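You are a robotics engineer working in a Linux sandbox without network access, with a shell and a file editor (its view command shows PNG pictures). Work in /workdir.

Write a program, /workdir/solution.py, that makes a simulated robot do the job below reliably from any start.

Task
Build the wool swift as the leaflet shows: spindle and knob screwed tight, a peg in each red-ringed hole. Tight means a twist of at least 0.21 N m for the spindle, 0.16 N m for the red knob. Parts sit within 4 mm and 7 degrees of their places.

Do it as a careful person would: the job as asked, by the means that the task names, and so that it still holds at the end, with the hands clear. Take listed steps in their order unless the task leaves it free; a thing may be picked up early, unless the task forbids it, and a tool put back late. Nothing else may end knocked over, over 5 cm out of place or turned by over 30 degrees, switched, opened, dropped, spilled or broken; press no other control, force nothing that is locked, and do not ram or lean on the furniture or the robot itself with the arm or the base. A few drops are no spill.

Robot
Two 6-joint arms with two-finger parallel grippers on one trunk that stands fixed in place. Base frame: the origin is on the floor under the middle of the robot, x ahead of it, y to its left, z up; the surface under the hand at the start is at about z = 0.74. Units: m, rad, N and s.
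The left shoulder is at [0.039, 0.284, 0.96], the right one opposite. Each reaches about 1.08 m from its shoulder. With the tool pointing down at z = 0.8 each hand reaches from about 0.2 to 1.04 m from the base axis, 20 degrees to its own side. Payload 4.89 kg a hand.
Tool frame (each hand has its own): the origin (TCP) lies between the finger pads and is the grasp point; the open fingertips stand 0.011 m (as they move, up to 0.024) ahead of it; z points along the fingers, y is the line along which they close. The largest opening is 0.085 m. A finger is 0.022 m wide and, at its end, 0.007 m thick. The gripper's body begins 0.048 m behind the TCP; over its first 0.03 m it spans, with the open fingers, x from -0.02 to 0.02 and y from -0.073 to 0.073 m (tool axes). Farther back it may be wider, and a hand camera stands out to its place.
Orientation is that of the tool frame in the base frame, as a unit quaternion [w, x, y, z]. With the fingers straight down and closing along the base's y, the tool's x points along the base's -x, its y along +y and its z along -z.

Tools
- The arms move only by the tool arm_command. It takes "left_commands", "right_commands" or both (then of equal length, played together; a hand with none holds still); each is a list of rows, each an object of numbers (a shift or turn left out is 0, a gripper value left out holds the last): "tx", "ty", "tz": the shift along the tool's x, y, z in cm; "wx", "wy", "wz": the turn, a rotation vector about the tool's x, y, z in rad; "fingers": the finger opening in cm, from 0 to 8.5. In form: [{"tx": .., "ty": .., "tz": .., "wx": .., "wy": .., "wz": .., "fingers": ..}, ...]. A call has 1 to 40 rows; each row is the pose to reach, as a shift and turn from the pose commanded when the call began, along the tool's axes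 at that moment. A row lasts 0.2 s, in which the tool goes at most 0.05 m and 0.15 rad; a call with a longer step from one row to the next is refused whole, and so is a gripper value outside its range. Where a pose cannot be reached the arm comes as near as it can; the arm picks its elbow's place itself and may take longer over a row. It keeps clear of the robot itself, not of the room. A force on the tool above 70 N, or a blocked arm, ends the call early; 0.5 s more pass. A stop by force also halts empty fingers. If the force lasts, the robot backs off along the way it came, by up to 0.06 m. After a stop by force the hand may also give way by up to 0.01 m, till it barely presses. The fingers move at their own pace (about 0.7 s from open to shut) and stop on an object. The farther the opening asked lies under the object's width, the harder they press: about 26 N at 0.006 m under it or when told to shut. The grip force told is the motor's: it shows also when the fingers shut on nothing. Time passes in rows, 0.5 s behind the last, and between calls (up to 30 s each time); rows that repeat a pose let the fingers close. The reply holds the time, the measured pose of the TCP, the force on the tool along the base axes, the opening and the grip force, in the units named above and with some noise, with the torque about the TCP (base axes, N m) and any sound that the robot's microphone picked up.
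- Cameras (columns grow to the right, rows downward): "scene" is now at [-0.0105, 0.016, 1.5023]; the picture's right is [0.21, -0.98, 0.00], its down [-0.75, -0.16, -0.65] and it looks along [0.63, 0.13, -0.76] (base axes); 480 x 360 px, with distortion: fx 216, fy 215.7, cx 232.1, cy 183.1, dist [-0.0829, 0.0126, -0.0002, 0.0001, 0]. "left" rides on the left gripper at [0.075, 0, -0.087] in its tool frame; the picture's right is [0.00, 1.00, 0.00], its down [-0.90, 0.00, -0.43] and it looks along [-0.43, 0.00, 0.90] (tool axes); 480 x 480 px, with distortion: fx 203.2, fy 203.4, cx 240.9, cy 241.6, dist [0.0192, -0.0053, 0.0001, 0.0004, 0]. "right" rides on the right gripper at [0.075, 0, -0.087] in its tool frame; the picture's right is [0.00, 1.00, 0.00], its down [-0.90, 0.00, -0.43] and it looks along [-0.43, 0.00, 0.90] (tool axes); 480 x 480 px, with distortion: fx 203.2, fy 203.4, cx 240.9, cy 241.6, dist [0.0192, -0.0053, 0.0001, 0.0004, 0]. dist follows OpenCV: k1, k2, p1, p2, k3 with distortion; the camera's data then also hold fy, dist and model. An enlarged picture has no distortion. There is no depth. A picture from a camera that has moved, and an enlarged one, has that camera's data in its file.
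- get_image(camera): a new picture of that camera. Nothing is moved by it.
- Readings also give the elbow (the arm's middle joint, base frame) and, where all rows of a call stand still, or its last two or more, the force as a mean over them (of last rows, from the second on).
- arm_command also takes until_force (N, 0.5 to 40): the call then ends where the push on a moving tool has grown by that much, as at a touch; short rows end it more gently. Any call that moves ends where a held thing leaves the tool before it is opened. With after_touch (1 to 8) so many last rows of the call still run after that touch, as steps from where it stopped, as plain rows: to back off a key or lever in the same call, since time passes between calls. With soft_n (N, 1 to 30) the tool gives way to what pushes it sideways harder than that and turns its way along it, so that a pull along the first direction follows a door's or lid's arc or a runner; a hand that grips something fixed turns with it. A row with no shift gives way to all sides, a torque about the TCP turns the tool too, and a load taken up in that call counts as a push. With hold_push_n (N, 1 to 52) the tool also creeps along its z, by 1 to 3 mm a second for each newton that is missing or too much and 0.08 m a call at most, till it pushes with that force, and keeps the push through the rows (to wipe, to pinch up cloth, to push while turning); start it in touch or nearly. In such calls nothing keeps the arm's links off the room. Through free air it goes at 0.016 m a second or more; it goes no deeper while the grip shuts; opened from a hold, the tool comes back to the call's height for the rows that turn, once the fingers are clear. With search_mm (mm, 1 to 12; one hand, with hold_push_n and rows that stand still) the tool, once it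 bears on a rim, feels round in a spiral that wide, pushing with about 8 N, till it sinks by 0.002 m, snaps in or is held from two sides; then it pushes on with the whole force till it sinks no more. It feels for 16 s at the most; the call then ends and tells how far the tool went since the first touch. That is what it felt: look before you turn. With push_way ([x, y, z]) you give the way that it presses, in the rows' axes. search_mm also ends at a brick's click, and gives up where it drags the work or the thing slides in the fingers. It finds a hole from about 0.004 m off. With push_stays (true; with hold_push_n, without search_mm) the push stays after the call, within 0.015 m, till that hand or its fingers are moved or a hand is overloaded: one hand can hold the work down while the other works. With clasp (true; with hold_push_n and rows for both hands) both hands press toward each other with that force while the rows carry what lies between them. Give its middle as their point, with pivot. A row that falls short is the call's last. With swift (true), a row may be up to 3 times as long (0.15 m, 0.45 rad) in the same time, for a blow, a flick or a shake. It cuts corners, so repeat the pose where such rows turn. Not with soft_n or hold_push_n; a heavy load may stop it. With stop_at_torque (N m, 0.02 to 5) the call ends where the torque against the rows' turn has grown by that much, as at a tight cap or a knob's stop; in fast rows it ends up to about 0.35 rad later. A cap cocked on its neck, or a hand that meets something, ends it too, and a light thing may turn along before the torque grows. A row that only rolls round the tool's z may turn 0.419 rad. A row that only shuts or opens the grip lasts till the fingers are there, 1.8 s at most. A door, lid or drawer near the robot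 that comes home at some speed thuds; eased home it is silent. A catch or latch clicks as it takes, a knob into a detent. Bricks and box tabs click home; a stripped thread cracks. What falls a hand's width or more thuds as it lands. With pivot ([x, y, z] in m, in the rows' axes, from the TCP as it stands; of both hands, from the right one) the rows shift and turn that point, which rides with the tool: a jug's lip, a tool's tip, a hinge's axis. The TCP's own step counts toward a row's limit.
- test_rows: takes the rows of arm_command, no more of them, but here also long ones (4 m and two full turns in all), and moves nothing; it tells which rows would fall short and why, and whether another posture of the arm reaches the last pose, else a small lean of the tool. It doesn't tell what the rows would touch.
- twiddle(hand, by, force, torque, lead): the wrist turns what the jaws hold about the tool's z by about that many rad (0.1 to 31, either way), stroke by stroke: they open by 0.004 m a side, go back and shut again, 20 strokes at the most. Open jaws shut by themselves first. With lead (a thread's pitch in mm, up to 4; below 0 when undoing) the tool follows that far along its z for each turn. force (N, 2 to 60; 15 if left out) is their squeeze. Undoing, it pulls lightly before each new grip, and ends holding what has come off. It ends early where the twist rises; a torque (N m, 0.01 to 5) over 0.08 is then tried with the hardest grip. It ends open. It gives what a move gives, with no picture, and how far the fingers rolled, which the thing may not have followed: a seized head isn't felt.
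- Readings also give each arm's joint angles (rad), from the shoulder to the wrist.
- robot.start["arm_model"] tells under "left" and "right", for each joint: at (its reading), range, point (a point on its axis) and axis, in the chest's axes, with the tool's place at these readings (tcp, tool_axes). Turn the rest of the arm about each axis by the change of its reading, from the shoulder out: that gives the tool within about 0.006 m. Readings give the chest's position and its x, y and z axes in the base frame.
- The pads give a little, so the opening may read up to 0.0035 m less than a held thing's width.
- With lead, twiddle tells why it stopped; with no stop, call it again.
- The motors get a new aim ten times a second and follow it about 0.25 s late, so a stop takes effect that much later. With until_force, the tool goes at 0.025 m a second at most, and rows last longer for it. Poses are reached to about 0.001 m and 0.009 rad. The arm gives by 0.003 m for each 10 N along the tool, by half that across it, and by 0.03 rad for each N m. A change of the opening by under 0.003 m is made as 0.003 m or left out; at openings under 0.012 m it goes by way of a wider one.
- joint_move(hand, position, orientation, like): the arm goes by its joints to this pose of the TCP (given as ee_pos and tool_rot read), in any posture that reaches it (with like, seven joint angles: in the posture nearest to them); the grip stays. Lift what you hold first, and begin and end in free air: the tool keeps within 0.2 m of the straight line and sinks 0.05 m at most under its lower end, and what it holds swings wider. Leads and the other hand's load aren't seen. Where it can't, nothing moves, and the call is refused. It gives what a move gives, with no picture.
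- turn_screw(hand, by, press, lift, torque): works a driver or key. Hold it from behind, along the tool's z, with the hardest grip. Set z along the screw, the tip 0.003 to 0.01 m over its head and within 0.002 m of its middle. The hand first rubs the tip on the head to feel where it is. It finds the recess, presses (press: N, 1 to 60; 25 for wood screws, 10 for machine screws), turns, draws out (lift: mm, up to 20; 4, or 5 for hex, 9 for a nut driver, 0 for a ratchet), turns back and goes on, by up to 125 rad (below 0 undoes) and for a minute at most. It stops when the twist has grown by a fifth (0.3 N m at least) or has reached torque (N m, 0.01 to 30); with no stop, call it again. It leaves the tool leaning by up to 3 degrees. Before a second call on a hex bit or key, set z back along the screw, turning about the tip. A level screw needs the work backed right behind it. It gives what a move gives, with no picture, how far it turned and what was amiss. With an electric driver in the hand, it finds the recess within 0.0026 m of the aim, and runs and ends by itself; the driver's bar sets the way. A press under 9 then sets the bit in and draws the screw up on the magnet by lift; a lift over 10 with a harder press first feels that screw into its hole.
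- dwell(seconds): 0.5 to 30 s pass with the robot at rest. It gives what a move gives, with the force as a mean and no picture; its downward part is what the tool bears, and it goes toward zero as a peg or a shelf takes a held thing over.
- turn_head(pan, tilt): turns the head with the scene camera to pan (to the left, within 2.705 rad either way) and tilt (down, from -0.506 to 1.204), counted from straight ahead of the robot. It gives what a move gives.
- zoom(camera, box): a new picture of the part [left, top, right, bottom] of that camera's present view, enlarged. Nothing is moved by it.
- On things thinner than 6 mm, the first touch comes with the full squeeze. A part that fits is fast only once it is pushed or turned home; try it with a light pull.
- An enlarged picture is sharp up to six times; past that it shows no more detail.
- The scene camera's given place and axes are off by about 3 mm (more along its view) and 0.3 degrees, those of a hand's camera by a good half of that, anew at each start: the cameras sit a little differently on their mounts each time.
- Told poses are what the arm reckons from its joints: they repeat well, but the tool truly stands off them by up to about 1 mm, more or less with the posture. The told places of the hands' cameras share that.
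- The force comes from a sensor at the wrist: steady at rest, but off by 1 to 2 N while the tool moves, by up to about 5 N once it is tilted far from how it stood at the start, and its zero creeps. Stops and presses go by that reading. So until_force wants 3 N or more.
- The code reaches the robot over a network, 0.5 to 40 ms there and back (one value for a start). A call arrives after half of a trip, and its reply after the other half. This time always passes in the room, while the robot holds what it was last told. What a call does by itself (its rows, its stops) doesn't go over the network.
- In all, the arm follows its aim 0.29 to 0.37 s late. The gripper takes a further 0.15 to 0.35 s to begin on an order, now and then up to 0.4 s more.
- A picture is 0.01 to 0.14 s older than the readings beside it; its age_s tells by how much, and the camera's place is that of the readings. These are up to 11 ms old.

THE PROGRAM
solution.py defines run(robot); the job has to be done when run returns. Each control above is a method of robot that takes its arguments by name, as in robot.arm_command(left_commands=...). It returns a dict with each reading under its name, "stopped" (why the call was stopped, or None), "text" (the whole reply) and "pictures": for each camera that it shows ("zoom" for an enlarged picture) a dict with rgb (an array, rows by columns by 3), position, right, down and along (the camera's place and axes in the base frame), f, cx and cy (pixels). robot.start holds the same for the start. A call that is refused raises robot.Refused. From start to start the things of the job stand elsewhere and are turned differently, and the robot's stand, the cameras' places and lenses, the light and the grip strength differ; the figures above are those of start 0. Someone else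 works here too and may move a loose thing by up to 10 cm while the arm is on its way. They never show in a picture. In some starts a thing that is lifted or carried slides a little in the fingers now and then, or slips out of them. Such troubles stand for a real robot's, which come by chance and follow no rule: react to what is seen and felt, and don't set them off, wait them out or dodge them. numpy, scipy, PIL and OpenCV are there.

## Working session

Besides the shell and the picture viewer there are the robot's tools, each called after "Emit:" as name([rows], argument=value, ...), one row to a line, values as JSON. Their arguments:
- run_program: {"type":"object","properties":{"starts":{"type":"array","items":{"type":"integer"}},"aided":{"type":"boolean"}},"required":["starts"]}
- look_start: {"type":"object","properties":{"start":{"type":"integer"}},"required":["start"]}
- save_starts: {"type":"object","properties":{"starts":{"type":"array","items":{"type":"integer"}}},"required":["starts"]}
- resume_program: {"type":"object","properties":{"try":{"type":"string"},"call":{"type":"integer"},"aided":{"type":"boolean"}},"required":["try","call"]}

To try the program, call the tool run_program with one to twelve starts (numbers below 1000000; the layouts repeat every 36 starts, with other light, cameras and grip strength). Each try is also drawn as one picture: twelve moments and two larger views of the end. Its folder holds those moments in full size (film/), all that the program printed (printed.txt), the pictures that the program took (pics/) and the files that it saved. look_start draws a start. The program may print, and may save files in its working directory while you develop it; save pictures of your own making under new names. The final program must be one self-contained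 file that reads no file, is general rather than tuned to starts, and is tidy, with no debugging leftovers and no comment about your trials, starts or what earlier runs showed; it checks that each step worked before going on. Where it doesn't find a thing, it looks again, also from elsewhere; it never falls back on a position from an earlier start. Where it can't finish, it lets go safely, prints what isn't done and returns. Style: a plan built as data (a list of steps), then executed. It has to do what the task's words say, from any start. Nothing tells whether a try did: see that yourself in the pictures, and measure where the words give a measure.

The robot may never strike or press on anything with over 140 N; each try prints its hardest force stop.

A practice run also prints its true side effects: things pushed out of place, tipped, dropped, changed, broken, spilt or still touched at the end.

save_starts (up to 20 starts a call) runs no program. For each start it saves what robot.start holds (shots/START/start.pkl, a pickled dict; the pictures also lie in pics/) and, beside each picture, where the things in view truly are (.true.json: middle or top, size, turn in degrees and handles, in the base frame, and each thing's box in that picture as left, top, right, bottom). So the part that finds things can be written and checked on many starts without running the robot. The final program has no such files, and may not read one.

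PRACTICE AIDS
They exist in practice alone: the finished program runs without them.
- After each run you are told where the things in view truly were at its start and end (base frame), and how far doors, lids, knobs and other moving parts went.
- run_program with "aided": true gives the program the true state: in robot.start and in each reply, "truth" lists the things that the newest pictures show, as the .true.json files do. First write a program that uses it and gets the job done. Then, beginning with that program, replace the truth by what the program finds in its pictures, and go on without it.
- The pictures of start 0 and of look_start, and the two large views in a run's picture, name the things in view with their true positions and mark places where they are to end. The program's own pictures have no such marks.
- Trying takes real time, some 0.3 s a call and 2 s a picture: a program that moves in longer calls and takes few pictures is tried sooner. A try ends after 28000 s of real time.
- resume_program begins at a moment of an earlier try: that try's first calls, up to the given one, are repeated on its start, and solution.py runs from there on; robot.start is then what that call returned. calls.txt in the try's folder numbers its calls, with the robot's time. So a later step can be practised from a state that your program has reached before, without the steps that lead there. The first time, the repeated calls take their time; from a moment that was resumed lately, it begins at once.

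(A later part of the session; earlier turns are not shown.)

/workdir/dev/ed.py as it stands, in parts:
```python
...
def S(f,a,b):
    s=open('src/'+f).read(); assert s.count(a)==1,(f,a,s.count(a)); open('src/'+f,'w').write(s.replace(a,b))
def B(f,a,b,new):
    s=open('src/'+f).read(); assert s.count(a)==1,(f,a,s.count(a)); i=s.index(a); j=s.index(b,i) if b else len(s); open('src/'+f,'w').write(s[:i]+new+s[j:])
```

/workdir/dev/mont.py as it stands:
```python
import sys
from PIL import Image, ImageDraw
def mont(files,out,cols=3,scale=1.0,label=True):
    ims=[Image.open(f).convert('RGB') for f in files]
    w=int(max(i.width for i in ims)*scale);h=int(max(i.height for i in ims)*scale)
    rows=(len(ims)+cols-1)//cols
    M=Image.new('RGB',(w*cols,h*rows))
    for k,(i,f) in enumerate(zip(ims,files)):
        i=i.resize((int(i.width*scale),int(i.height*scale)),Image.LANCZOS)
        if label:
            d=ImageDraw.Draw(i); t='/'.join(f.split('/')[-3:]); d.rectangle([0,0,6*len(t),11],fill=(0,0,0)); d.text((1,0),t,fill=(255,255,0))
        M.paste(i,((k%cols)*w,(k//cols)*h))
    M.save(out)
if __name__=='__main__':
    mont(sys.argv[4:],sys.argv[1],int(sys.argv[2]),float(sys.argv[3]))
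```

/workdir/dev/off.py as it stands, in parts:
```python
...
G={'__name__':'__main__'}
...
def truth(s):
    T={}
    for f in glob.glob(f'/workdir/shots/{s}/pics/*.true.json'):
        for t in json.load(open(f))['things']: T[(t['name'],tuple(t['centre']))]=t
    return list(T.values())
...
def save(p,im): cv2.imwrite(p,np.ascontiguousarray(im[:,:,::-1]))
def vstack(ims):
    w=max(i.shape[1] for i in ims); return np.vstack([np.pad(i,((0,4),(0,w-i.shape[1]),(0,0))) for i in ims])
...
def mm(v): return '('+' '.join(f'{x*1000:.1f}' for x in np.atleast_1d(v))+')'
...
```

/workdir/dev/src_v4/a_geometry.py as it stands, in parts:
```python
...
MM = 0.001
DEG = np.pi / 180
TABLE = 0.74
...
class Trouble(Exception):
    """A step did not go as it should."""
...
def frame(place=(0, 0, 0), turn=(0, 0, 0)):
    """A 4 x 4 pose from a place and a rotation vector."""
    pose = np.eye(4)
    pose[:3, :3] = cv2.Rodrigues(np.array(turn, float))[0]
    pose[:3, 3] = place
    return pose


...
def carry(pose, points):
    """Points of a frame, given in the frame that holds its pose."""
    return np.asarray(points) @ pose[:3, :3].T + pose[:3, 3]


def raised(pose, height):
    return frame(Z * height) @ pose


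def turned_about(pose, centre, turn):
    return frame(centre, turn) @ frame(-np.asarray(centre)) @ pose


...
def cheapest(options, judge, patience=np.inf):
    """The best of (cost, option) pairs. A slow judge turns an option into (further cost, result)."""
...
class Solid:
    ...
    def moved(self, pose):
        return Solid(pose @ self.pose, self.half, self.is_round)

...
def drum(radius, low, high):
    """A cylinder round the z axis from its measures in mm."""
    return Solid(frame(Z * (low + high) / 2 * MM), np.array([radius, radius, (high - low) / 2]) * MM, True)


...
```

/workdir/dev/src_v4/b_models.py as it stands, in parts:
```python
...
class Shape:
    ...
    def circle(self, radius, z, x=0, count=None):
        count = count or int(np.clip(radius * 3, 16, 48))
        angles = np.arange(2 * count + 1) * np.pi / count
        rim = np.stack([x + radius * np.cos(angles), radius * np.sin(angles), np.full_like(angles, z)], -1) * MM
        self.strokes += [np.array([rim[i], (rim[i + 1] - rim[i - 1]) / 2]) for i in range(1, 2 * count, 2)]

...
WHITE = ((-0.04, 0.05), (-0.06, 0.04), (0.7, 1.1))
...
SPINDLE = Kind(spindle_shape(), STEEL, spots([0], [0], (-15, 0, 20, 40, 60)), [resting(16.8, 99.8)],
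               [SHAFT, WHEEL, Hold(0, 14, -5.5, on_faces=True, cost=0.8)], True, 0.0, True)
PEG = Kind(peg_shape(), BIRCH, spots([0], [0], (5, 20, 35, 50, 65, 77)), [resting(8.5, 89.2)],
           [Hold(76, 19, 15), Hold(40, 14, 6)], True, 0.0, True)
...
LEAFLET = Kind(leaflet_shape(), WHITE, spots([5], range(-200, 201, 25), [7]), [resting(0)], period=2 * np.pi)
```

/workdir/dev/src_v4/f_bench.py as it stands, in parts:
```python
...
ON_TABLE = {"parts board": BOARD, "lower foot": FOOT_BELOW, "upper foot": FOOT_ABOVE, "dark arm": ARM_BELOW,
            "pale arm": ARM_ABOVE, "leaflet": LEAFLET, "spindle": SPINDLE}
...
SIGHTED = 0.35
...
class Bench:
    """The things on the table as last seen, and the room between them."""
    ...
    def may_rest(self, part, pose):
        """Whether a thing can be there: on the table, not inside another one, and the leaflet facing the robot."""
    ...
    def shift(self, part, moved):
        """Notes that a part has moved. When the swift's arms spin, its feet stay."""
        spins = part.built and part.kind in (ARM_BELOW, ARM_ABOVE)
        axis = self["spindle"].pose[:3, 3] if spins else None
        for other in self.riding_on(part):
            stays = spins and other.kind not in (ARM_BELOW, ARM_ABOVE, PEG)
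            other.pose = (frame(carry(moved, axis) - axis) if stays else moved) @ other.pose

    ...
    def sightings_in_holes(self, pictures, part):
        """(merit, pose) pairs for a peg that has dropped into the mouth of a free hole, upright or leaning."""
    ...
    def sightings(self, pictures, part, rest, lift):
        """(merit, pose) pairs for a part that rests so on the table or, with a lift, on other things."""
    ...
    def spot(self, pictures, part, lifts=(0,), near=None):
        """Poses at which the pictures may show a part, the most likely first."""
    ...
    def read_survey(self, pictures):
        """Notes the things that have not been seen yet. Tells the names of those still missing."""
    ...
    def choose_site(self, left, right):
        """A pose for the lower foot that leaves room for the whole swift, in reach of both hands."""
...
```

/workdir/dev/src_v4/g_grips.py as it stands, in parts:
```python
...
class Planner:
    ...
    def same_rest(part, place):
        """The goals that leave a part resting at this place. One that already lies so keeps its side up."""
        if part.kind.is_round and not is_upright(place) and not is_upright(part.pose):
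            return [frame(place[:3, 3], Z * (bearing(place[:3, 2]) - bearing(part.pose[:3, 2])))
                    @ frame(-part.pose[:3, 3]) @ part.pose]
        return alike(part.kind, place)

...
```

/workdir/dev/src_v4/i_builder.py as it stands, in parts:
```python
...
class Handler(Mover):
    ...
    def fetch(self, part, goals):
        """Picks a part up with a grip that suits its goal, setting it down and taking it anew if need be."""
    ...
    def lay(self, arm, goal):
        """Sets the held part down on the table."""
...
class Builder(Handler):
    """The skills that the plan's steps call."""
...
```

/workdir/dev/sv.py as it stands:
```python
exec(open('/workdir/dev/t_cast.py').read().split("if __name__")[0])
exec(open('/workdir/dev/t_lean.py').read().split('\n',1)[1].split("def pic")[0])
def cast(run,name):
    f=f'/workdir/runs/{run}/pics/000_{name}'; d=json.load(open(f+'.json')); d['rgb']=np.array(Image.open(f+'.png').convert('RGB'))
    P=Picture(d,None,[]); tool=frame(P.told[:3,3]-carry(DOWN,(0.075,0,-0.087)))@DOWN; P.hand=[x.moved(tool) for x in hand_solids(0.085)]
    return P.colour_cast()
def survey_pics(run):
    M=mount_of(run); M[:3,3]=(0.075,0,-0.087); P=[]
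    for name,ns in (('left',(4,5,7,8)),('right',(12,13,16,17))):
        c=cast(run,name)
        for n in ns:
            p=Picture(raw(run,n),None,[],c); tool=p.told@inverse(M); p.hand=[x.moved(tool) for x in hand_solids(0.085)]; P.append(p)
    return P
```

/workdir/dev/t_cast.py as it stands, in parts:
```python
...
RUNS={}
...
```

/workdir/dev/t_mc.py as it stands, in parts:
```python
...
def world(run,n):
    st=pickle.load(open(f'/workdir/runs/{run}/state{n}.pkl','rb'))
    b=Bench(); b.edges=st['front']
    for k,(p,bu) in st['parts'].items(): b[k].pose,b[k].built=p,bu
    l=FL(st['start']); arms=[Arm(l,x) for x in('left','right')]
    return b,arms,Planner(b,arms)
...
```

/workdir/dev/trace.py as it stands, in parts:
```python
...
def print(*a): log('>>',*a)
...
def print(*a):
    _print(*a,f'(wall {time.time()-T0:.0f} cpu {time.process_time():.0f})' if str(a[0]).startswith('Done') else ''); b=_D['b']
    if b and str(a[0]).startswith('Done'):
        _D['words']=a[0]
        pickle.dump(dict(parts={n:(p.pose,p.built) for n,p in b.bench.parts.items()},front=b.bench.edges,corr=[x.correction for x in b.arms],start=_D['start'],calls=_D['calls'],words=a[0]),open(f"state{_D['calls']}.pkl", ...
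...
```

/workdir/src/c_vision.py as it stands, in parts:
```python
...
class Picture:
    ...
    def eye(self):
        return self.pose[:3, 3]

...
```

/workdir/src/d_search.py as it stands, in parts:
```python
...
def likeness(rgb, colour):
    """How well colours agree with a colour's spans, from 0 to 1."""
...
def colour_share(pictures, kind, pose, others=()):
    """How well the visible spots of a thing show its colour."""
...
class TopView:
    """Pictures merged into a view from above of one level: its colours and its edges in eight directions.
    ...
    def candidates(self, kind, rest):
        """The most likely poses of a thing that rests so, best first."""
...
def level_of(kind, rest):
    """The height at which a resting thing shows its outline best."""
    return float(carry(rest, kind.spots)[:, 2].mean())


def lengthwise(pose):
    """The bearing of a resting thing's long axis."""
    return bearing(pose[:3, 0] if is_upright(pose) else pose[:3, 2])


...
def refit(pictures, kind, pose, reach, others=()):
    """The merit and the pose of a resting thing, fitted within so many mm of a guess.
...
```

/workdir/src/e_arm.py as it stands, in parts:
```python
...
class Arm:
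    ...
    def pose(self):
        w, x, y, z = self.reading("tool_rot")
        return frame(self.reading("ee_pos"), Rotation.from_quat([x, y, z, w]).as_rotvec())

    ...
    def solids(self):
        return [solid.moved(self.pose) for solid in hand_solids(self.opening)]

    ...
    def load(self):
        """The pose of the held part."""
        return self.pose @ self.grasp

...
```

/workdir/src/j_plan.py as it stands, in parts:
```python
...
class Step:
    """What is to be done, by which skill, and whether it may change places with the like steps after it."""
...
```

View /tmp/m.png

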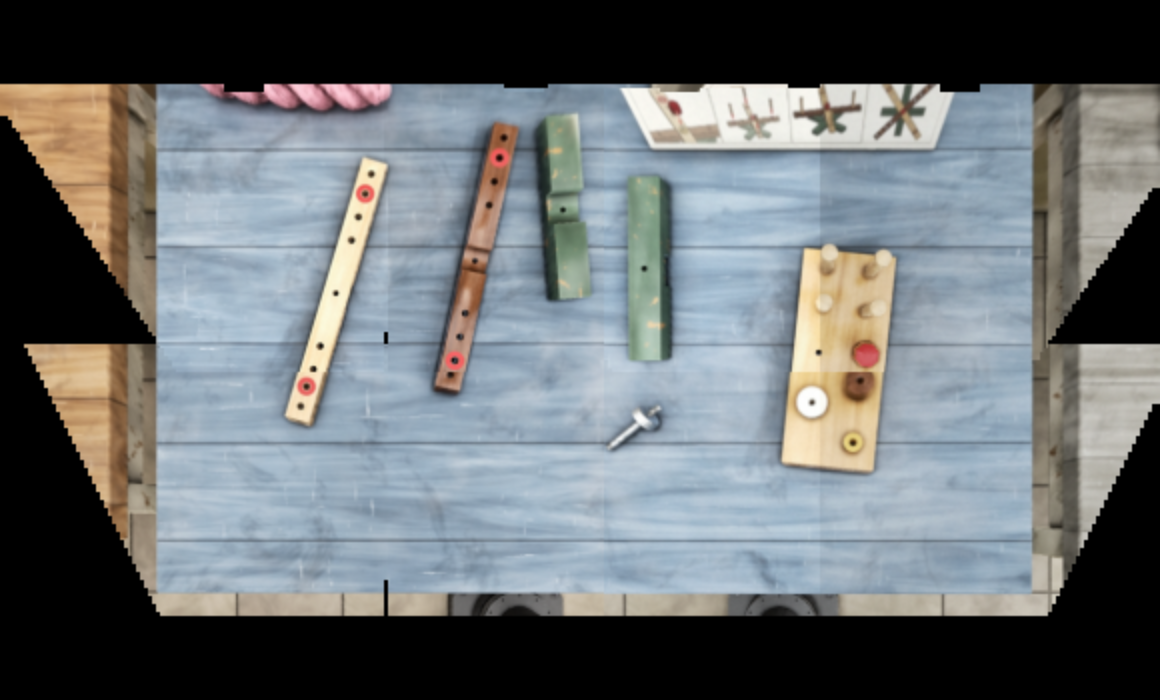

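```bash
cd /workdir && cat > dev/t_site3.py <<'EOF'
exec(open('/workdir/dev/t_mc.py').read().split("if __name__")[0])
BN=pickle.load(open('/workdir/dev/benches.pkl','rb'))
_,arms,_=world('045_start22',222)
rec=[]; c0=G['cheapest']
def ch(o,j,p=np.inf):
    r=c0(o,j,p); rec.append(r[0]); return r
G['cheapest']=ch
k,K=int(sys.argv[1]),int(sys.argv[2])
for s,(poses,edges,r) in sorted(BN.items())[k::K]:
    row=[]
    for drop in (None,'spindle'):
        b=Bench(); b.edges=edges
        for n,p in poses.items(): b[n].pose=p
        if drop: b[drop].pose=None
        try: site=b.choose_site(*arms); row.append(f"{rec[-1]:.2f} ({site[0,3]:.2f} {site[1,3]:+.2f} {lengthwise(site)/DEG:3.0f})")
        except Trouble: row.append('none')
    print(f'{s:2}',*row,poses['spindle'][:2,3].round(2),sep=' | ',flush=True)
EOF
(timeout 560 python3 dev/t_site3.py 0 2 > /tmp/s0.txt 2>&1 & timeout 560 python3 dev/t_site3.py 1 2 > /tmp/s1.txt 2>&1; wait); sort -n /tmp/s0.txt /tmp/s1.txt
```

```text
 0 | 1.78 (0.53 +0.05   0) | 1.76 (0.55 +0.07   0) | [0.75 0.05]
 1 | 2.96 (0.51 +0.13 120) | 2.96 (0.51 +0.13 120) | [ 0.87 -0.25]
 2 | 1.76 (0.57 +0.07  90) | 1.76 (0.57 +0.07  90) | [ 0.82 -0.08]
 3 | 1.32 (0.53 +0.11  90) | 1.32 (0.53 +0.11  90) | [ 0.9  -0.06]
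 4 | 4.74 (0.47 +0.19  15) | 1.16 (0.54 +0.11  90) | [0.57 0.1 ]
 5 | 1.91 (0.53 +0.11   0) | 1.91 (0.53 +0.11   0) | [ 0.56 -0.18]
 6 | 2.43 (0.53 +0.09 120) | 2.43 (0.53 +0.09 120) | [0.87 0.  ]
 7 | 5.17 (0.55 +0.07 120) | 5.17 (0.55 +0.07 120) | [0.87 0.14]
 8 | 2.84 (0.44 +0.13 120) | 2.84 (0.44 +0.13 120) | [ 0.62 -0.21]
 9 | 1.42 (0.50 +0.13  90) | 1.42 (0.50 +0.13  90) | [ 0.74 -0.39]
10 | 2.20 (0.55 +0.11   0) | 2.20 (0.55 +0.11   0) | [ 0.93 -0.28]
11 | 0.94 (0.54 +0.03   0) | 0.94 (0.54 +0.03   0) | [0.81 0.05]
12 | 5.47 (0.54 +0.13 120) | 5.47 (0.54 +0.13 120) | [0.95 0.29]
13 | 4.11 (0.45 +0.09  45) | 2.56 (0.52 +0.15  30) | [0.55 0.22]
14 | 2.77 (0.48 +0.17  15) | 2.23 (0.46 +0.11  90) | [ 0.43 -0.04]
15 | 4.28 (0.49 +0.15  45) | 4.28 (0.49 +0.15  45) | [ 0.81 -0.23]
16 | 2.14 (0.54 +0.11   0) | 2.14 (0.54 +0.11   0) | [ 0.94 -0.08]
17 | 5.33 (0.47 +0.19  75) | 5.33 (0.47 +0.19  75) | [ 0.61 -0.31]
18 | 1.61 (0.58 +0.07  60) | 1.41 (0.58 +0.07  60) | [ 0.64 -0.07]
19 | 1.57 (0.52 +0.13   0) | 1.57 (0.52 +0.13   0) | [0.85 0.1 ]
20 | 3.14 (0.46 +0.17  30) | 3.14 (0.46 +0.17  30) | [0.74 0.12]
21 | 2.77 (0.55 +0.07  30) | 2.16 (0.53 +0.09  45) | [0.64 0.21]
22 | 2.13 (0.53 +0.09  45) | 2.13 (0.53 +0.09  45) | [ 0.69 -0.24]
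23 | 1.65 (0.59 +0.03  90) | 1.65 (0.59 +0.03  90) | [ 0.9  -0.08]
24 | 2.82 (0.46 +0.15  45) | 2.82 (0.46 +0.15  45) | [0.84 0.01]
25 | 0.73 (0.52 +0.05   0) | 0.73 (0.52 +0.05   0) | [0.85 0.09]
26 | 2.62 (0.51 +0.11 135) | 2.62 (0.51 +0.11 135) | [1.03 0.27]
27 | 1.95 (0.53 +0.05   0) | 1.95 (0.53 +0.05   0) | [ 0.67 -0.36]
28 | 3.85 (0.55 +0.07  45) | 2.94 (0.59 +0.07  15) | [0.66 0.07]
29 | 2.03 (0.50 +0.15  15) | 2.03 (0.50 +0.15  15) | [ 0.47 -0.2 ]
30 | 2.26 (0.52 -0.01 120) | 2.26 (0.52 -0.01 120) | [ 0.54 -0.32]
31 | 3.48 (0.54 +0.11  45) | 3.48 (0.54 +0.11  45) | [ 0.83 -0.27]
32 | 4.40 (0.55 +0.15  45) | 4.40 (0.55 +0.15  45) | [0.93 0.14]
33 | 3.06 (0.51 +0.13  45) | 3.06 (0.51 +0.13  45) | [0.86 0.23]
34 | 3.22 (0.51 +0.17  30) | 3.22 (0.51 +0.17  30) | [0.89 0.07]
35 | 4.96 (0.61 +0.09  30) | 4.96 (0.61 +0.09  30) | [ 0.93 -0.3 ]
```

```bash
cd /workdir && cat > dev/t_site4.py <<'EOF'
src=open('/workdir/dev/t_site3.py').read().split("k,K=")[0]; exec(src)
rng=np.random.default_rng(int(sys.argv[1]))
for s in map(int,sys.argv[1:]):
    poses,edges,r=BN[s]; row=[]; t=time.time()
    for i in range(7):
        b=Bench(); b.edges=(edges[0]+rng.choice([-6,0,6,9])*MM,*edges[1:])
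        for n,p in poses.items(): b[n].pose=p
        for n in ON_TABLE:
            if b[n].pose is None: continue
            sd=(12,12) if n=='spindle' else (4,60) if n=='leaflet' else (4,4)
            m=frame((*(rng.normal(size=2)*sd*MM),0))@turned_about(np.eye(4),b[n].pose[:3,3],Z*rng.normal()*DEG*(10 if n=='spindle' else 0.7))
            b.shift(b[n],m)
        try: b.choose_site(*arms); row.append(f"{rec[-1]:.1f}")
        except Trouble: row.append('NONE')
    print(f'{s:2}',*row,f'{time.time()-t:.0f}s',flush=True)
EOF
(timeout 560 python3 dev/t_site4.py 4 7 12 13 15 31 > /tmp/s0.txt 2>&1 & timeout 560 python3 dev/t_site4.py 17 28 32 35 34 20 > /tmp/s1.txt 2>&1; wait); sort -n /tmp/s0.txt /tmp/s1.txt
```

```text
 4 5.4 5.2 4.4 3.4 5.2 4.1 4.7 37s
 7 5.6 4.4 5.7 5.9 5.0 5.0 5.9 20s
12 5.6 5.1 5.0 4.8 4.9 5.9 6.1 33s
13 4.0 5.4 5.2 4.1 4.2 5.3 4.1 38s
15 4.0 4.7 4.6 4.6 4.3 4.3 4.3 30s
17 5.7 5.9 5.5 4.8 5.6 5.2 5.1 42s
20 3.0 3.3 3.4 3.1 3.1 3.1 3.3 43s
28 3.5 3.4 3.9 4.8 3.7 4.9 4.7 22s
31 3.9 3.3 4.0 3.6 3.6 3.9 3.2 24s
32 4.7 4.3 4.1 4.5 4.4 4.7 5.0 26s
34 3.3 3.2 3.2 3.4 3.0 3.1 3.1 40s
35 5.3 5.0 5.5 4.9 4.4 4.7 4.6 18s
```

```bash
cd /workdir && cat dev/t_mc.py | head -30; cat > /tmp/t.py <<'EOF'
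exec(open('/workdir/dev/t_site3.py').read().split("k,K=")[0])
G0=G
s_=open('/workdir/dev/sv.py').read().replace("exec(open('/workdir/dev/t_cast.py').read().split(\"if __name__\")[0])","exec(open('/workdir/dev/t_cast.py').read().split('\\n',1)[1].split(\"if __name__\")[0])")
exec(s_)
P=survey_pics(RUNS[220]); B=Bench(); B.read_survey(P); T=BN[4][0]
def go(tag):
    try: site=B.choose_site(*arms); print(tag,round(rec[-1],2),site[:2,3].round(2),round(lengthwise(site)/DEG))
    except Trouble: print(tag,'NONE')
go('as seen')
print({n:mm(B[n].pose[:2,3]-T[n][:2,3]) for n in B.parts})
was=B['spindle'].pose; B['spindle'].pose=T['spindle']; go('true spindle'); B['spindle'].pose=None; go('no spindle')
EOF
timeout 500 python3 /tmp/t.py
```

```text
exec(open('/workdir/dev/off.py').read())
class FL:
    def __init__(s,st): s.state=dict(st)
def world(run,n):
    st=pickle.load(open(f'/workdir/runs/{run}/state{n}.pkl','rb'))
    b=Bench(); b.edges=st['front']
    for k,(p,bu) in st['parts'].items(): b[k].pose,b[k].built=p,bu
    l=FL(st['start']); arms=[Arm(l,x) for x in('left','right')]
    return b,arms,Planner(b,arms)
def seat_of(b,name):
    seat=[s.arguments[1] for s in PLAN if s.skill is Builder.fit and s.arguments[0]==name][0]
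    return b[seat.on].pose@frame(np.array(seat.place)*MM+Z*seat.thread*MM,Z*seat.yaw*DEG)
def swing_to(b,angle):
    bar=b['dark arm']; b.shift(bar,turned_about(np.eye(4),bar.pose[:3,3],Z*angle))
def desc(m):
    if m is None: return '  --  '
    return f"{m.arm.side[0]}{m.width*1000:.0f}/{angle_between(m.tool[:3,2],-Z)/DEG:02.0f}"+(' ' if m.is_last else 'v')
if __name__=='__main__':
  for name,n,rest in (('spacer',157,0),('bearing ring',174,0),('collar',222,0),('knob',238,0)):
    b,arms,pl=world('045_start22',n); part=b[name]; foot=b['lower foot'].pose
    print(name,foot[:3,3],bearing(foot[:3,0])/DEG,b.edges,[k for k,p in b.parts.items() if p.built])
    R=part.kind.holds[0].width/2
    for v in (0.5,4,8,14,22,35):
        row=[]
        for u in (0.5,4,8,14,22,35,55,80):
            p=carry(foot,np.array([22.5+R+u,-(22.5+R+v),0])*MM)
            part.pose=frame((p[0],p[1],TABLE))@part.kind.rests[rest]
            if b['pale arm'].built:
                bar=b['dark arm']; swing_to(b,wrapped(bearing(p-foot[:3,3])-bearing(bar.pose[:3,0])-45*DEG,90*DEG))
            row.append(desc(pl.plan(part,alike(part.kind,seat_of(b,name)))))
as seen NONE
{'parts board': '(2.2 1.6)', 'lower foot': '(-0.0 5.9)', 'upper foot': '(1.4 0.3)', 'dark arm': '(2.9 3.6)', 'pale arm': '(1.4 3.1)', 'leaflet': '(1.2 -144.8)', 'spindle': '(-21.8 -5.7)', 'spacer': '(2.1 1.7)', 'bearing ring': '(2.3 1.7)', 'collar': '(2.1 1.9)', 'knob': '(2.1 1.5)', 'peg 1': '(2.1 1.3)', 'peg 2': '(2.2 1.3)', 'peg 3': '(2.1 1.2)', 'peg 4': '(2.2 1.2)'}
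true spindle 5.34 [0.43 0.13] 45
no spindle 1.21 [0.55 0.11] 90
```

```bash
cd /workdir && cat > dev/t_sp2.py <<'EOF'
exec(open('/workdir/dev/sv.py').read())
out={}
for s,run in sorted(RUNS.items())[int(sys.argv[1])::2]:
    P=survey_pics(run); poses,edges,_=BN[s%36]; B=Bench(); B.edges=edges
    for n,p in poses.items(): B[n].pose=p
    sp=B['spindle']; sp.pose=None; others=B.solids(); rest=raised(SPINDLE.rests[0],TABLE); res={}
    view=TopView(P,level_of(SPINDLE,rest))
    gs=list(itertools.islice((p for p in view.candidates(SPINDLE,rest) if B.may_rest(sp,p)),6))
    for reach in (6,14,24):
        res[reach]=[refit(P,SPINDLE,g,reach,others) for g in gs]
    res['v4']=[refit(P,SPINDLE,g,6,[]) for g in gs[:4]]
    res['again']=[refit(P,SPINDLE,p,6,others) for m,p in res[24]]
    out[s]=res; pickle.dump(out,open(f'/tmp/sp{sys.argv[1]}.pkl','wb'))
EOF
(timeout 570 python3 dev/t_sp2.py 0 & timeout 570 python3 dev/t_sp2.py 1; wait); cat > dev/t_sp3.py <<'EOF'
exec(open('/workdir/dev/off.py').read())
BN=pickle.load(open('/workdir/dev/benches.pkl','rb')); O={}
for k in (0,1): O.update(pickle.load(open(f'/tmp/sp{k}.pkl','rb')))
print(len(O))
def T(s):
    t=[t for t in truth(s%36) if t['name']=='spindle']
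    return np.array(t[0]['centre'][:2]) if t else carry(BN[s%36][0]['spindle'],Z*0.025)[:2]
V={'v4':lambda r:r['v4'],'6':lambda r:r[6][:4],'14':lambda r:r[14][:4],'24':lambda r:r[24][:4],'6+24':lambda r:r[6][:4]+r[24][:4],'24+again':lambda r:r['again'][:4],'6+14+24 x6':lambda r:r[6]+r[14]+r[24]}
for name,f in V.items():
    E={}
    for s,r in O.items():
        m,p=max(f(r),key=lambda e:e[0]); E[s]=(np.linalg.norm(carry(p,Z*0.025)[:2]-T(s))*1000,m)
    print(name,'median err %.1f merit %.2f min %.2f'%(*np.median(list(E.values()),0),min(m for e,m in E.values())),{s:(round(e),round(float(m),2)) for s,(e,m) in sorted(E.items()) if e>9})
EOF
python3 dev/t_sp3.py
```

```text
85
v4 median err 2.1 merit 0.77 min 0.46 {7: (187, 0.46), 129: (13, 0.63), 220: (17, 0.5)}
6 median err 2.1 merit 0.77 min 0.46 {7: (187, 0.46), 129: (13, 0.63), 220: (17, 0.5)}
14 median err 2.1 merit 0.82 min 0.58 {21: (10, 0.9)}
24 median err 2.0 merit 0.82 min 0.57 {21: (10, 0.9), 118: (11, 0.68), 129: (10, 0.85)}
6+24 median err 1.9 merit 0.83 min 0.58 {21: (10, 0.9), 129: (10, 0.85)}
24+again median err 2.0 merit 0.81 min 0.54 {21: (10, 0.9), 118: (11, 0.69), 129: (9, 0.89)}
6+14+24 x6 median err 2.0 merit 0.83 min 0.59 {21: (10, 0.9)}
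```

```bash
cd /workdir && cat > /tmp/t.py <<'EOF'
exec(open('/workdir/dev/sv.py').read())
ims=[]
for s in (220,10,71,118):
    P=survey_pics(RUNS[s]); poses,edges,_=BN[s%36]; B=Bench(); B.edges=edges
    for n,p in poses.items(): B[n].pose=p
    L=B['leaflet']; L.pose=None; B['spindle'].pose=None; rest=raised(LEAFLET.rests[0],TABLE)
    view=TopView(P,level_of(LEAFLET,rest))
    gs=list(itertools.islice((p for p in view.candidates(LEAFLET,rest) if B.may_rest(L,p)),4))
    print(s,'ref',poses['leaflet'][:2,3].round(3),[t['centre'] for t in truth(s%36) if t['name']=='leaflet'][:1])
    for g in gs+[poses['leaflet']]:
        m,p=refit(P,LEAFLET,g,6); print('   ',g[:2,3].round(3),round(lengthwise(g)/DEG),'->',p[:2,3].round(3),round(m,2),'colour',round(colour_share(P,LEAFLET,p),2))
    im=np.ascontiguousarray(cv2.resize(u8(view.rgb),None,fx=2,fy=2)); lk=cv2.resize(u8(np.repeat(likeness(view.rgb,WHITE)[...,None],3,2)),None,fx=2,fy=2)
    for pt in carry(gs[0],LEAFLET.spots): cv2.circle(im,tuple(int(v) for v in ((pt[:2]-view.LOW)/view.CELL*2)[::-1]),2,(255,0,0),-1)
    ims+= [im[500:640][::-1,::-1],lk[500:640][::-1,::-1]]
save('/tmp/m.png',vstack(ims))
EOF
timeout 500 python3 /tmp/t.py
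```

```text
220 ref [ 0.972 -0.117] []
    [ 0.969 -0.111] 0 -> [ 0.973 -0.11 ] 0.36 colour 1.0
    [ 0.969 -0.027] 0 -> [ 0.974 -0.024] 0.22 colour 0.75
    [ 0.969 -0.18 ] 0 -> [ 0.973 -0.177] 0.22 colour 0.86
    [ 0.969 -0.255] 0 -> [ 0.973 -0.261] 0.39 colour 0.65
    [ 0.972 -0.117] 0 -> [ 0.973 -0.111] 0.38 colour 1.0
10 ref [ 1.014 -0.121] []
    [ 1.008 -0.06 ] 0 -> [ 1.012 -0.065] 0.62 colour 1.0
    [1.011 0.006] -1 -> [1.012 0.003] 0.3 colour 0.82
    [ 1.011 -0.126] 0 -> [ 1.012 -0.121] 0.44 colour 0.91
    [1.011 0.075] -1 -> [1.014 0.074] 0.14 colour 0.58
    [ 1.014 -0.121] 0 -> [ 1.012 -0.121] 0.42 colour 0.91
71 ref [ 1.061 -0.175] []
    [ 1.047 -0.135] 4 -> [ 1.053 -0.137] 1.0 colour 1.0
    [ 1.041 -0.06 ] 4 -> [ 1.047 -0.057] 0.18 colour 0.8
    [ 1.05  -0.201] 4 -> [ 1.058 -0.206] 0.66 colour 1.0
    [1.038 0.006] 4 -> [1.043 0.007] 0.22 colour 0.63
    [ 1.061 -0.175] 4 -> [ 1.056 -0.178] 0.39 colour 1.0
118 ref [ 1.014 -0.121] []
    [ 1.005 -0.06 ] 0 -> [ 1.008 -0.061] 0.92 colour 1.0
    [ 1.008 -0.126] 0 -> [ 1.01  -0.122] 0.35 colour 0.88
    [1.005 0.009] 0 -> [1.011 0.003] 0.31 colour 0.79
    [ 1.008 -0.201] 1 -> [ 1.011 -0.194] 0.32 colour 0.75
    [ 1.014 -0.121] 0 -> [ 1.01  -0.122] 0.37 colour 0.88
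```

View /tmp/m.png

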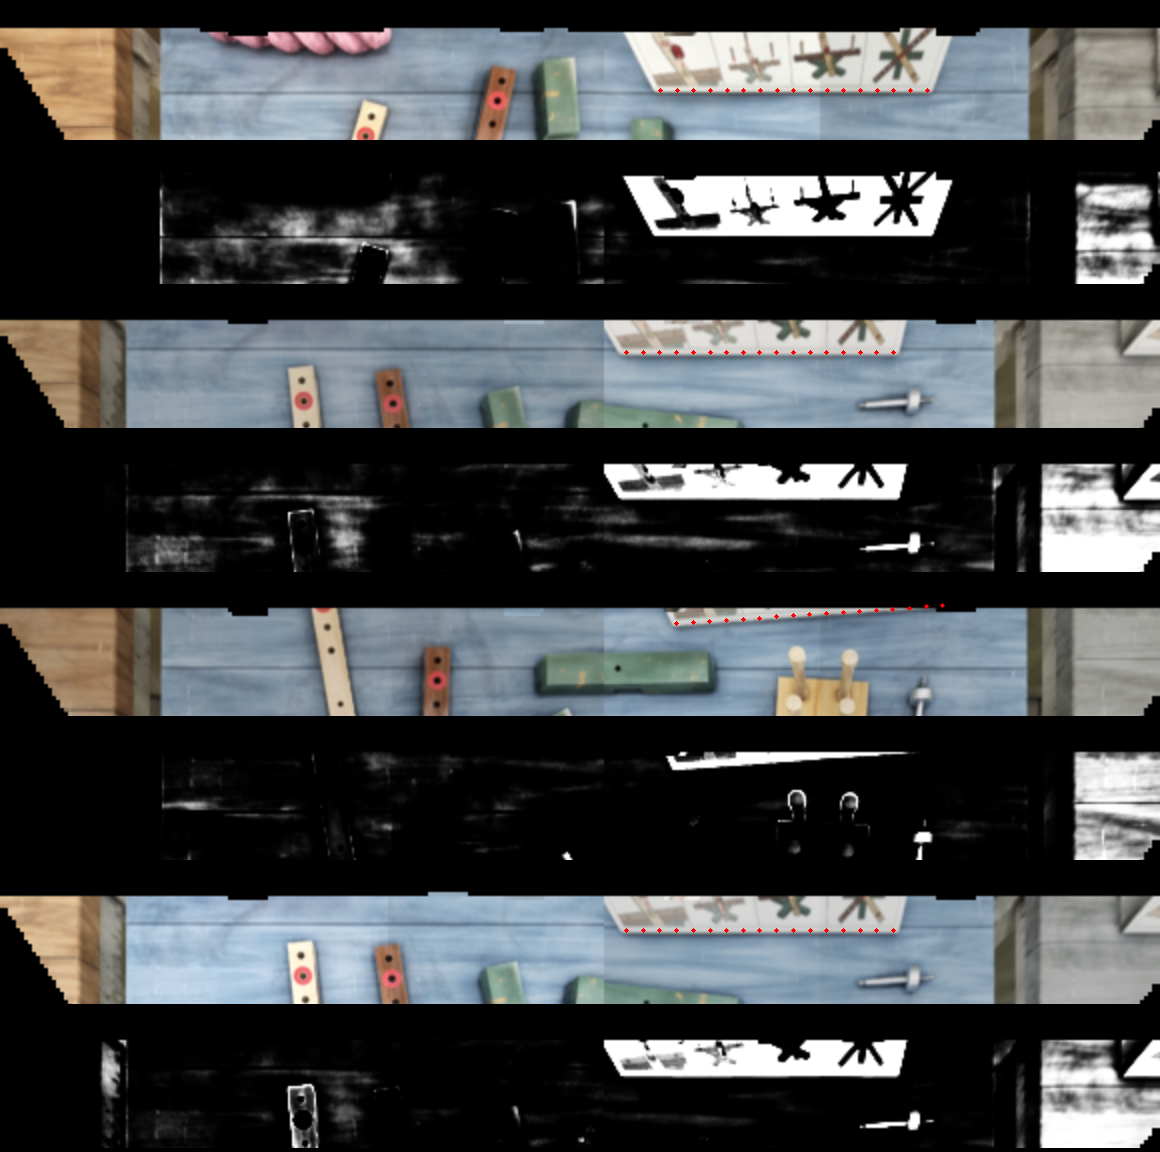

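```bash
cd /workdir && cp -r src dev/src_v5 && cat > /tmp/e.py <<'EOF'
exec(open('/workdir/dev/ed.py').read())
S('f_bench.py','''        return [refit(pictures, part.kind, pose, 12 if lift else 6, others)
                for pose in itertools.islice(guesses, 8 if is_lost and not lift else 4)]
''','''        reach = 14 if part.kind is SPINDLE else 12 if lift else 6
        return [refit(pictures, part.kind, pose, reach, others)
                for pose in itertools.islice(guesses, 8 if is_lost and not lift else 4)]
''')
S('f_bench.py','''        """Poses at which the pictures may show a part, the most likely first."""
''','''        """Poses at which the pictures may show a part, the most likely first.
        Little shows of the leaflet's sides, so the order of its guesses tells more than their merits."""
''')
S('f_bench.py','''        if part.kind is PEG:
            found += [(merit, pose, 0.6) for merit, pose in self.sightings_in_holes(pictures, part)]
        least = SIGHTED if near is None and part.kind is not LEAFLET else SIGHTED / 2
''','''        if part.kind is LEAFLET:
            return [pose for merit, pose, _ in found if merit > SIGHTED / 2]
        if part.kind is PEG:
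            found += [(merit, pose, 0.6) for merit, pose in self.sightings_in_holes(pictures, part)]
        least = SIGHTED if near is None else SIGHTED / 2
''')
S('f_bench.py','''    def choose_site(self, left, right):
        """A pose for the lower foot that leaves room for the whole swift, in reach of both hands."""
        lower, upper, pale = self["lower foot"], self["upper foot"], self["pale arm"]
        others = self.solids(lower, upper)
''','''    def choose_site(self, left, right, *but):
        """The cost and a pose for the lower foot that leaves room for the whole swift, in reach of both hands."""
        lower, upper, pale = self["lower foot"], self["upper foot"], self["pale arm"]
        others = self.solids(lower, upper, *but)
''')
S('f_bench.py','''        site = cheapest(options, judge)[1]
        if site is None:
            raise Trouble("there is no room on the table to build the swift")
        return site

    def free_places(self, part, near, rests):
''','''        return cheapest(options, judge)

    def free_places(self, part, near, rests, taken=()):
''')
S('f_bench.py','''        others = self.solids(part)
        grid = itertools''','''        others = [*self.solids(part), *taken]
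        grid = itertools''')
S('i_builder.py','''    def found(self, name):
        """Lays the first part at a site with room for the whole swift."""
        part = self.bench[name]
        site = self.bench.choose_site(self.left, self.right)
''','''    def make_room(self, name):
        """Lays a part aside if it takes the only good room for the swift."""
        part = self.bench[name]
        cost, site = self.bench.choose_site(*self.arms, part)
        if site is None or (part.pose is not None and self.bench.choose_site(*self.arms)[0] < cost + 2.5):
            return
        places = self.bench.free_places(part, site, part.kind.rests, [drum(140, -13, 13).moved(site)])
        best = [pose for _, pose in sorted(places, key=lambda place: place[0])[:40]]
        move = self.fetch(part, lambda: [goal for pose in best for goal in self.planner.same_rest(part, pose)])
        self.lay(move.arm, move.goal)

    def found(self, name):
        """Lays the first part at a site with room for the whole swift."""
        part, site = self.bench[name], self.bench.choose_site(*self.arms)[1]
        if site is None:
            raise Trouble("there is no room on the table to build the swift")
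''')
S('j_plan.py','''    Step("lay the lower foot''','''    Step("make room for the swift", Builder.make_room, ("spindle",)),
    Step("lay the lower foot''')
EOF
python3 /tmp/e.py && cat > dev/t_wb3.py <<'EOF'
exec(open('/workdir/dev/sv.py').read())
for s,run in sorted(RUNS.items())[int(sys.argv[1])::2]:
    P=survey_pics(run); poses,edges,_=BN[s%36]; B=Bench(); B.edges=edges
    for n,p in poses.items(): B[n].pose=p
    B['spindle'].pose=B['leaflet'].pose=None
    L=B.sightings(P,B['leaflet'],LEAFLET.rests[0],0); ok=[e for e in L if e[0]>SIGHTED/2]
    B['leaflet'].pose=ok[0][1] if ok else None
    sp=B.spot(P,B['spindle']); t=[t for t in truth(s%36) if t['name']=='spindle']
    ref=np.array(t[0]['centre'][:2]) if t else carry(poses['spindle'],Z*0.025)[:2]
    e=np.linalg.norm(carry(sp[0],Z*0.025)[:2]-ref)*1000 if sp else -1
    print(s%36,s,f'{e:.0f}',ok and f"{ok[0][1][1,3]:.2f}",'' if not ok or max(L,key=lambda e:e[0]) is ok[0] else 'differs',flush=True)
EOF
(timeout 570 python3 dev/t_wb3.py 0 > /tmp/s0.txt 2>&1 & timeout 570 python3 dev/t_wb3.py 1 > /tmp/s1.txt 2>&1; wait); sort -n /tmp/s0.txt /tmp/s1.txt | awk '{k=$1; $1=""; a[k]=a[k] " |" $0} END{for(i=0;i<36;i++) print i, a[i]}'
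```

```text
0  | 0 1 -0.15 | 216 1 -0.15 | 72 6 -0.16
1  | 109 4 -0.06 | 217 1 -0.06 | 37 1 -0.06
2  | 2 2 -0.23 | 218 1 -0.23 | 38 2 -0.23 | 74 1 -0.23
3  | 111 1 -0.10 | 219 5 -0.10 | 3 2 -0.10
4  | 112 1 -0.11 | 220 3 -0.11 differs | 4 3 -0.12
5  | 113 1 -0.10 | 221 2 -0.09 | 5 2 -0.09
6  | 114 1 -0.05 | 222 2 -0.05 | 6 4 -0.05
7  | 115 4 -0.10 | 223 3 -0.10 | 43 4 -0.10 | 7 0 -0.10
8  | 116 1 -0.20 | 224 2 -0.21 | 8 1 -0.20
9  | 117 2 -0.16 | 225 2 -0.16 | 9 2 -0.16
10  | 10 2 -0.07 | 118 4 -0.06 | 226 3 -0.06 | 46 5 -0.06 differs
11  | 11 1 -0.18 | 227 3 -0.18 | 47 2 -0.18
12  | 12 1 -0.00 | 48 3 -0.01
13  | 121 4 0.00 | 13 2 -0.00
14  | 122 2 -0.09 | 14 4 -0.09
15  | 123 2 -0.11 | 15 1 -0.10
16  | 124 2 -0.12 | 16 1 -0.12
17  | 125 3 -0.14 | 17 3 -0.14
18  | 126 2 -0.19 | 18 3 -0.19
19  | 19 1 -0.07 | 55 5 -0.07
20  | 128 2 -0.07 | 20 1 -0.07
21  | 129 9 -0.17 | 21 10 -0.17
22  | 22 0 -0.14
23  | 23 0 -0.22 | 59 2 -0.21
24  | 132 4 -0.05 | 24 0 -0.05
25  | 25 1 -0.21
26  | 134 1 -0.08 | 26 0 -0.08
27  | 135 1 -0.13 | 27 0 -0.13
28  | 136 3 -0.16 | 28 0 -0.16
29  | 137 0 -0.06 | 29 0 -0.07
30  | 30 0 -0.21 | 66 3 -0.22
31  | 139 3 -0.07 | 31 0 -0.07
32  | 140 3 -0.02 | 32 0 -0.02
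33  | 33 2 -0.13 | 69 2 -0.13
34  | 34 3 -0.07 | 70 3 -0.07
35  | 35 0 -0.17 | 71 5 -0.14
```

```bash
cd /workdir && cat src/*.py > solution.py && python3 dev/lint.py | grep -v "unused local"; cp solution.py dev/solution_v6.py; diff dev/solution_v5.py solution.py | grep -c '^[<>]'
```

```text
unknown attributes ['Refused', 'start', 'x']
long lines 0 of 2240
42
```

Emit:
run_program(starts=[220,256,292])

```text
start 220: the program ran to its end; ended at 1162 s after 351 calls; force stops 0; side effects: none; picture: runs/065_start220/film.png
truly, at the start (base frame, m): lower foot middle [0.877, 0.241, 0.753], turned 4.0 degrees; upper foot middle [0.79, 0.097, 0.753], turned -180.0 degrees; wooden spacer middle [0.605, -0.204, 0.775], turned -96.0 degrees; bearing ring middle [0.581, -0.139, 0.768], turned -96.0 degrees; dark arm middle [0.804, 0.368, 0.749], turned -12.0 degrees; pale arm middle [0.755, 0.572, 0.749], turned -17.0 degrees; brass collar middle [0.525, -0.196, 0.768], turned -96.0 degrees; peg middle [0.79, -0.161, 0.798], turned -96.0 degrees; peg middle [0.784, -0.22, 0.798], turned -96.0 degrees; peg middle [0.736, -0.155, 0.798], turned -96.0 degrees; peg middle [0.73, -0.215, 0.798], turned -96.0 degrees; spindle middle [0.552, 0.122, 0.753], turned 122.0 degrees; red knob middle [0.669, -0.214, 0.776], turned -96.0 degrees; parts board middle [0.653, -0.177, 0.752], turned -96.0 degrees
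truly, at the end (base frame, m): lower foot middle [0.544, 0.109, 0.753], turned -92.0 degrees; upper foot middle [0.544, 0.109, 0.753], turned 178.0 degrees; wooden spacer middle [0.544, 0.108, 0.791], turned -86.0 degrees; bearing ring middle [0.544, 0.109, 0.806], turned -97.0 degrees; dark arm middle [0.544, 0.109, 0.82], turned -46.0 degrees; pale arm middle [0.544, 0.109, 0.82], turned 44.0 degrees; brass collar middle [0.544, 0.109, 0.833], turned -59.0 degrees; peg middle [0.437, 0.004, 0.863], turned -76.0 degrees; peg middle [0.651, 0.214, 0.863], turned -76.0 degrees; peg middle [0.439, 0.216, 0.863], turned -61.0 degrees; peg middle [0.649, 0.002, 0.863], turned -76.0 degrees; spindle middle [0.544, 0.109, 0.798], turned 146.0 degrees; red knob middle [0.544, 0.109, 0.852], turned -88.0 degrees; lavender basket middle [0.67, -0.795, 0.775], turned -90.0 degrees; sieve plate middle [0.61, -0.88, 0.752], turned -90.0 degrees
Done: find the parts.
Done: make room for the swift.
Done: lay the lower foot, notch up.
Done: check the cameras.
Done: lay the upper foot across it.
Done: stand the spindle in the feet.
Done: screw the spindle tight.
Done: slide on the wooden spacer.
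Done: slide on the bearing ring.
Done: slide on the dark arm, notch up.
Done: lay the pale arm across it.
Done: slide on the brass collar.
Done: set the red knob on the spindle.
Done: keep the arms off the feet's ends.
Done: screw the knob tight.
Done: set the arms between the feet.
Done: put in peg 1.
Done: put in peg 2.
Done: put in peg 3.
Done: put in peg 4.
Done: check the arms' angle.
Done: move the hands clear.

start 256: the program ran to its end; ended at 1158 s after 380 calls; force stops 0; side effects: none; picture: runs/065_start256/film.png
truly, at the start (base frame, m): lower foot middle [0.877, 0.241, 0.753], turned 4.0 degrees; upper foot middle [0.79, 0.097, 0.753], turned -180.0 degrees; wooden spacer middle [0.605, -0.204, 0.775], turned -96.0 degrees; bearing ring middle [0.581, -0.139, 0.768], turned -96.0 degrees; dark arm middle [0.804, 0.368, 0.749], turned -12.0 degrees; pale arm middle [0.755, 0.572, 0.749], turned -17.0 degrees; brass collar middle [0.525, -0.196, 0.768], turned -96.0 degrees; peg middle [0.79, -0.161, 0.798], turned -96.0 degrees; peg middle [0.784, -0.22, 0.798], turned -96.0 degrees; peg middle [0.736, -0.155, 0.798], turned -96.0 degrees; peg middle [0.73, -0.215, 0.798], turned -96.0 degrees; spindle middle [0.552, 0.122, 0.753], turned 122.0 degrees; red knob middle [0.669, -0.214, 0.776], turned -96.0 degrees; parts board middle [0.653, -0.177, 0.752], turned -96.0 degrees; leaflet middle [1.069, -0.11, 0.873], turned -90.0 degrees
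truly, at the end (base frame, m): lower foot middle [0.543, 0.113, 0.753], turned -91.0 degrees; upper foot middle [0.543, 0.114, 0.753], turned 179.0 degrees; wooden spacer middle [0.544, 0.113, 0.791], turned -88.0 degrees; bearing ring middle [0.543, 0.113, 0.806], turned -95.0 degrees; dark arm middle [0.543, 0.113, 0.82], turned -45.0 degrees; pale arm middle [0.543, 0.113, 0.82], turned 45.0 degrees; brass collar middle [0.543, 0.113, 0.833], turned -59.0 degrees; peg middle [0.436, 0.008, 0.863], turned -75.0 degrees; peg middle [0.65, 0.219, 0.863], turned -76.0 degrees; peg middle [0.437, 0.219, 0.863], turned -59.0 degrees; peg middle [0.649, 0.007, 0.863], turned -76.0 degrees; spindle middle [0.543, 0.113, 0.798], turned 159.0 degrees; red knob middle [0.543, 0.113, 0.852], turned -95.0 degrees; lavender basket middle [0.67, -0.795, 0.775], turned -90.0 degrees; sieve plate middle [0.61, -0.88, 0.752], turned -90.0 degrees
Done: find the parts.
Done: make room for the swift.
Done: lay the lower foot, notch up.
Done: check the cameras.
Done: lay the upper foot across it.
Done: stand the spindle in the feet.
Done: screw the spindle tight.
Done: slide on the wooden spacer.
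Done: slide on the bearing ring.
Done: slide on the dark arm, notch up.
Trouble: the left arm was stopped on its way: stopped in row 6 (left hand): the held thing left the tool; the commanded pose is now the measured one.
Looking for the pale arm.
Done: lay the pale arm across it.
Done: slide on the brass collar.
Done: set the red knob on the spindle.
Done: keep the arms off the feet's ends.
Done: screw the knob tight.
Done: set the arms between the feet.
Done: put in peg 1.
Done: put in peg 2.
Done: put in peg 3.
Done: put in peg 4.
Done: check the arms' angle.
Done: move the hands clear.

start 292: the program ran to its end; ended at 1078 s after 341 calls; force stops 0; side effects: none; picture: runs/065_start292/film.png
truly, at the start (base frame, m): lower foot middle [0.877, 0.241, 0.753], turned 4.0 degrees; upper foot middle [0.79, 0.097, 0.753], turned -180.0 degrees; wooden spacer middle [0.605, -0.204, 0.775], turned -96.0 degrees; bearing ring middle [0.581, -0.139, 0.768], turned -96.0 degrees; dark arm middle [0.804, 0.368, 0.749], turned -12.0 degrees; pale arm middle [0.755, 0.572, 0.749], turned -17.0 degrees; brass collar middle [0.525, -0.196, 0.768], turned -96.0 degrees; peg middle [0.79, -0.161, 0.798], turned -96.0 degrees; peg middle [0.784, -0.22, 0.798], turned -96.0 degrees; peg middle [0.736, -0.155, 0.798], turned -96.0 degrees; peg middle [0.73, -0.215, 0.798], turned -96.0 degrees; spindle middle [0.552, 0.122, 0.753], turned 122.0 degrees; red knob middle [0.669, -0.214, 0.776], turned -96.0 degrees; parts board middle [0.653, -0.177, 0.752], turned -96.0 degrees
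truly, at the end (base frame, m): lower foot middle [0.546, 0.111, 0.753], turned -91.0 degrees; upper foot middle [0.546, 0.112, 0.753], turned 179.0 degrees; wooden spacer middle [0.546, 0.111, 0.791], turned -87.0 degrees; bearing ring middle [0.546, 0.111, 0.806], turned -99.0 degrees; dark arm middle [0.546, 0.111, 0.82], turned -45.0 degrees; pale arm middle [0.546, 0.111, 0.82], turned 45.0 degrees; brass collar middle [0.546, 0.111, 0.833], turned -57.0 degrees; peg middle [0.439, 0.006, 0.863], turned -75.0 degrees; peg middle [0.652, 0.216, 0.864], turned -75.0 degrees; peg middle [0.44, 0.218, 0.863], turned -60.0 degrees; peg middle [0.651, 0.005, 0.863], turned -75.0 degrees; spindle middle [0.546, 0.111, 0.798], turned 173.0 degrees; red knob middle [0.546, 0.111, 0.852], turned -87.0 degrees; lavender basket middle [0.67, -0.795, 0.775], turned -90.0 degrees; sieve plate middle [0.61, -0.88, 0.752], turned -90.0 degrees
Done: find the parts.
Done: make room for the swift.
Done: lay the lower foot, notch up.
Done: check the cameras.
Done: lay the upper foot across it.
Done: stand the spindle in the feet.
Done: screw the spindle tight.
Done: slide on the wooden spacer.
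Done: slide on the bearing ring.
Done: slide on the dark arm, notch up.
Done: lay the pale arm across it.
Done: slide on the brass collar.
Done: set the red knob on the spindle.
Done: keep the arms off the feet's ends.
Done: screw the knob tight.
Done: set the arms between the feet.
Done: put in peg 1.
Done: put in peg 2.
Done: put in peg 3.
Done: put in peg 4.
Done: check the arms' angle.
Done: move the hands clear.
```

```bash
cd /workdir && cmp solution.py dev/solution_v6.py && ls runs/065_start220/film | tr '\n' ' ' && cd runs/065_start220/pics && python3 /workdir/dev/mont.py /tmp/m.png 4 0.6 $(ls *_zoom.png | sed -n 9,16p)
```

```text
00_0s.png 01_50s.png 02_78s.png 03_111s.png 04_143s.png 05_185s.png 06_230s.png 07_395s.png 08_543s.png 09_718s.png 10_974s.png 11_1162s.png 
```

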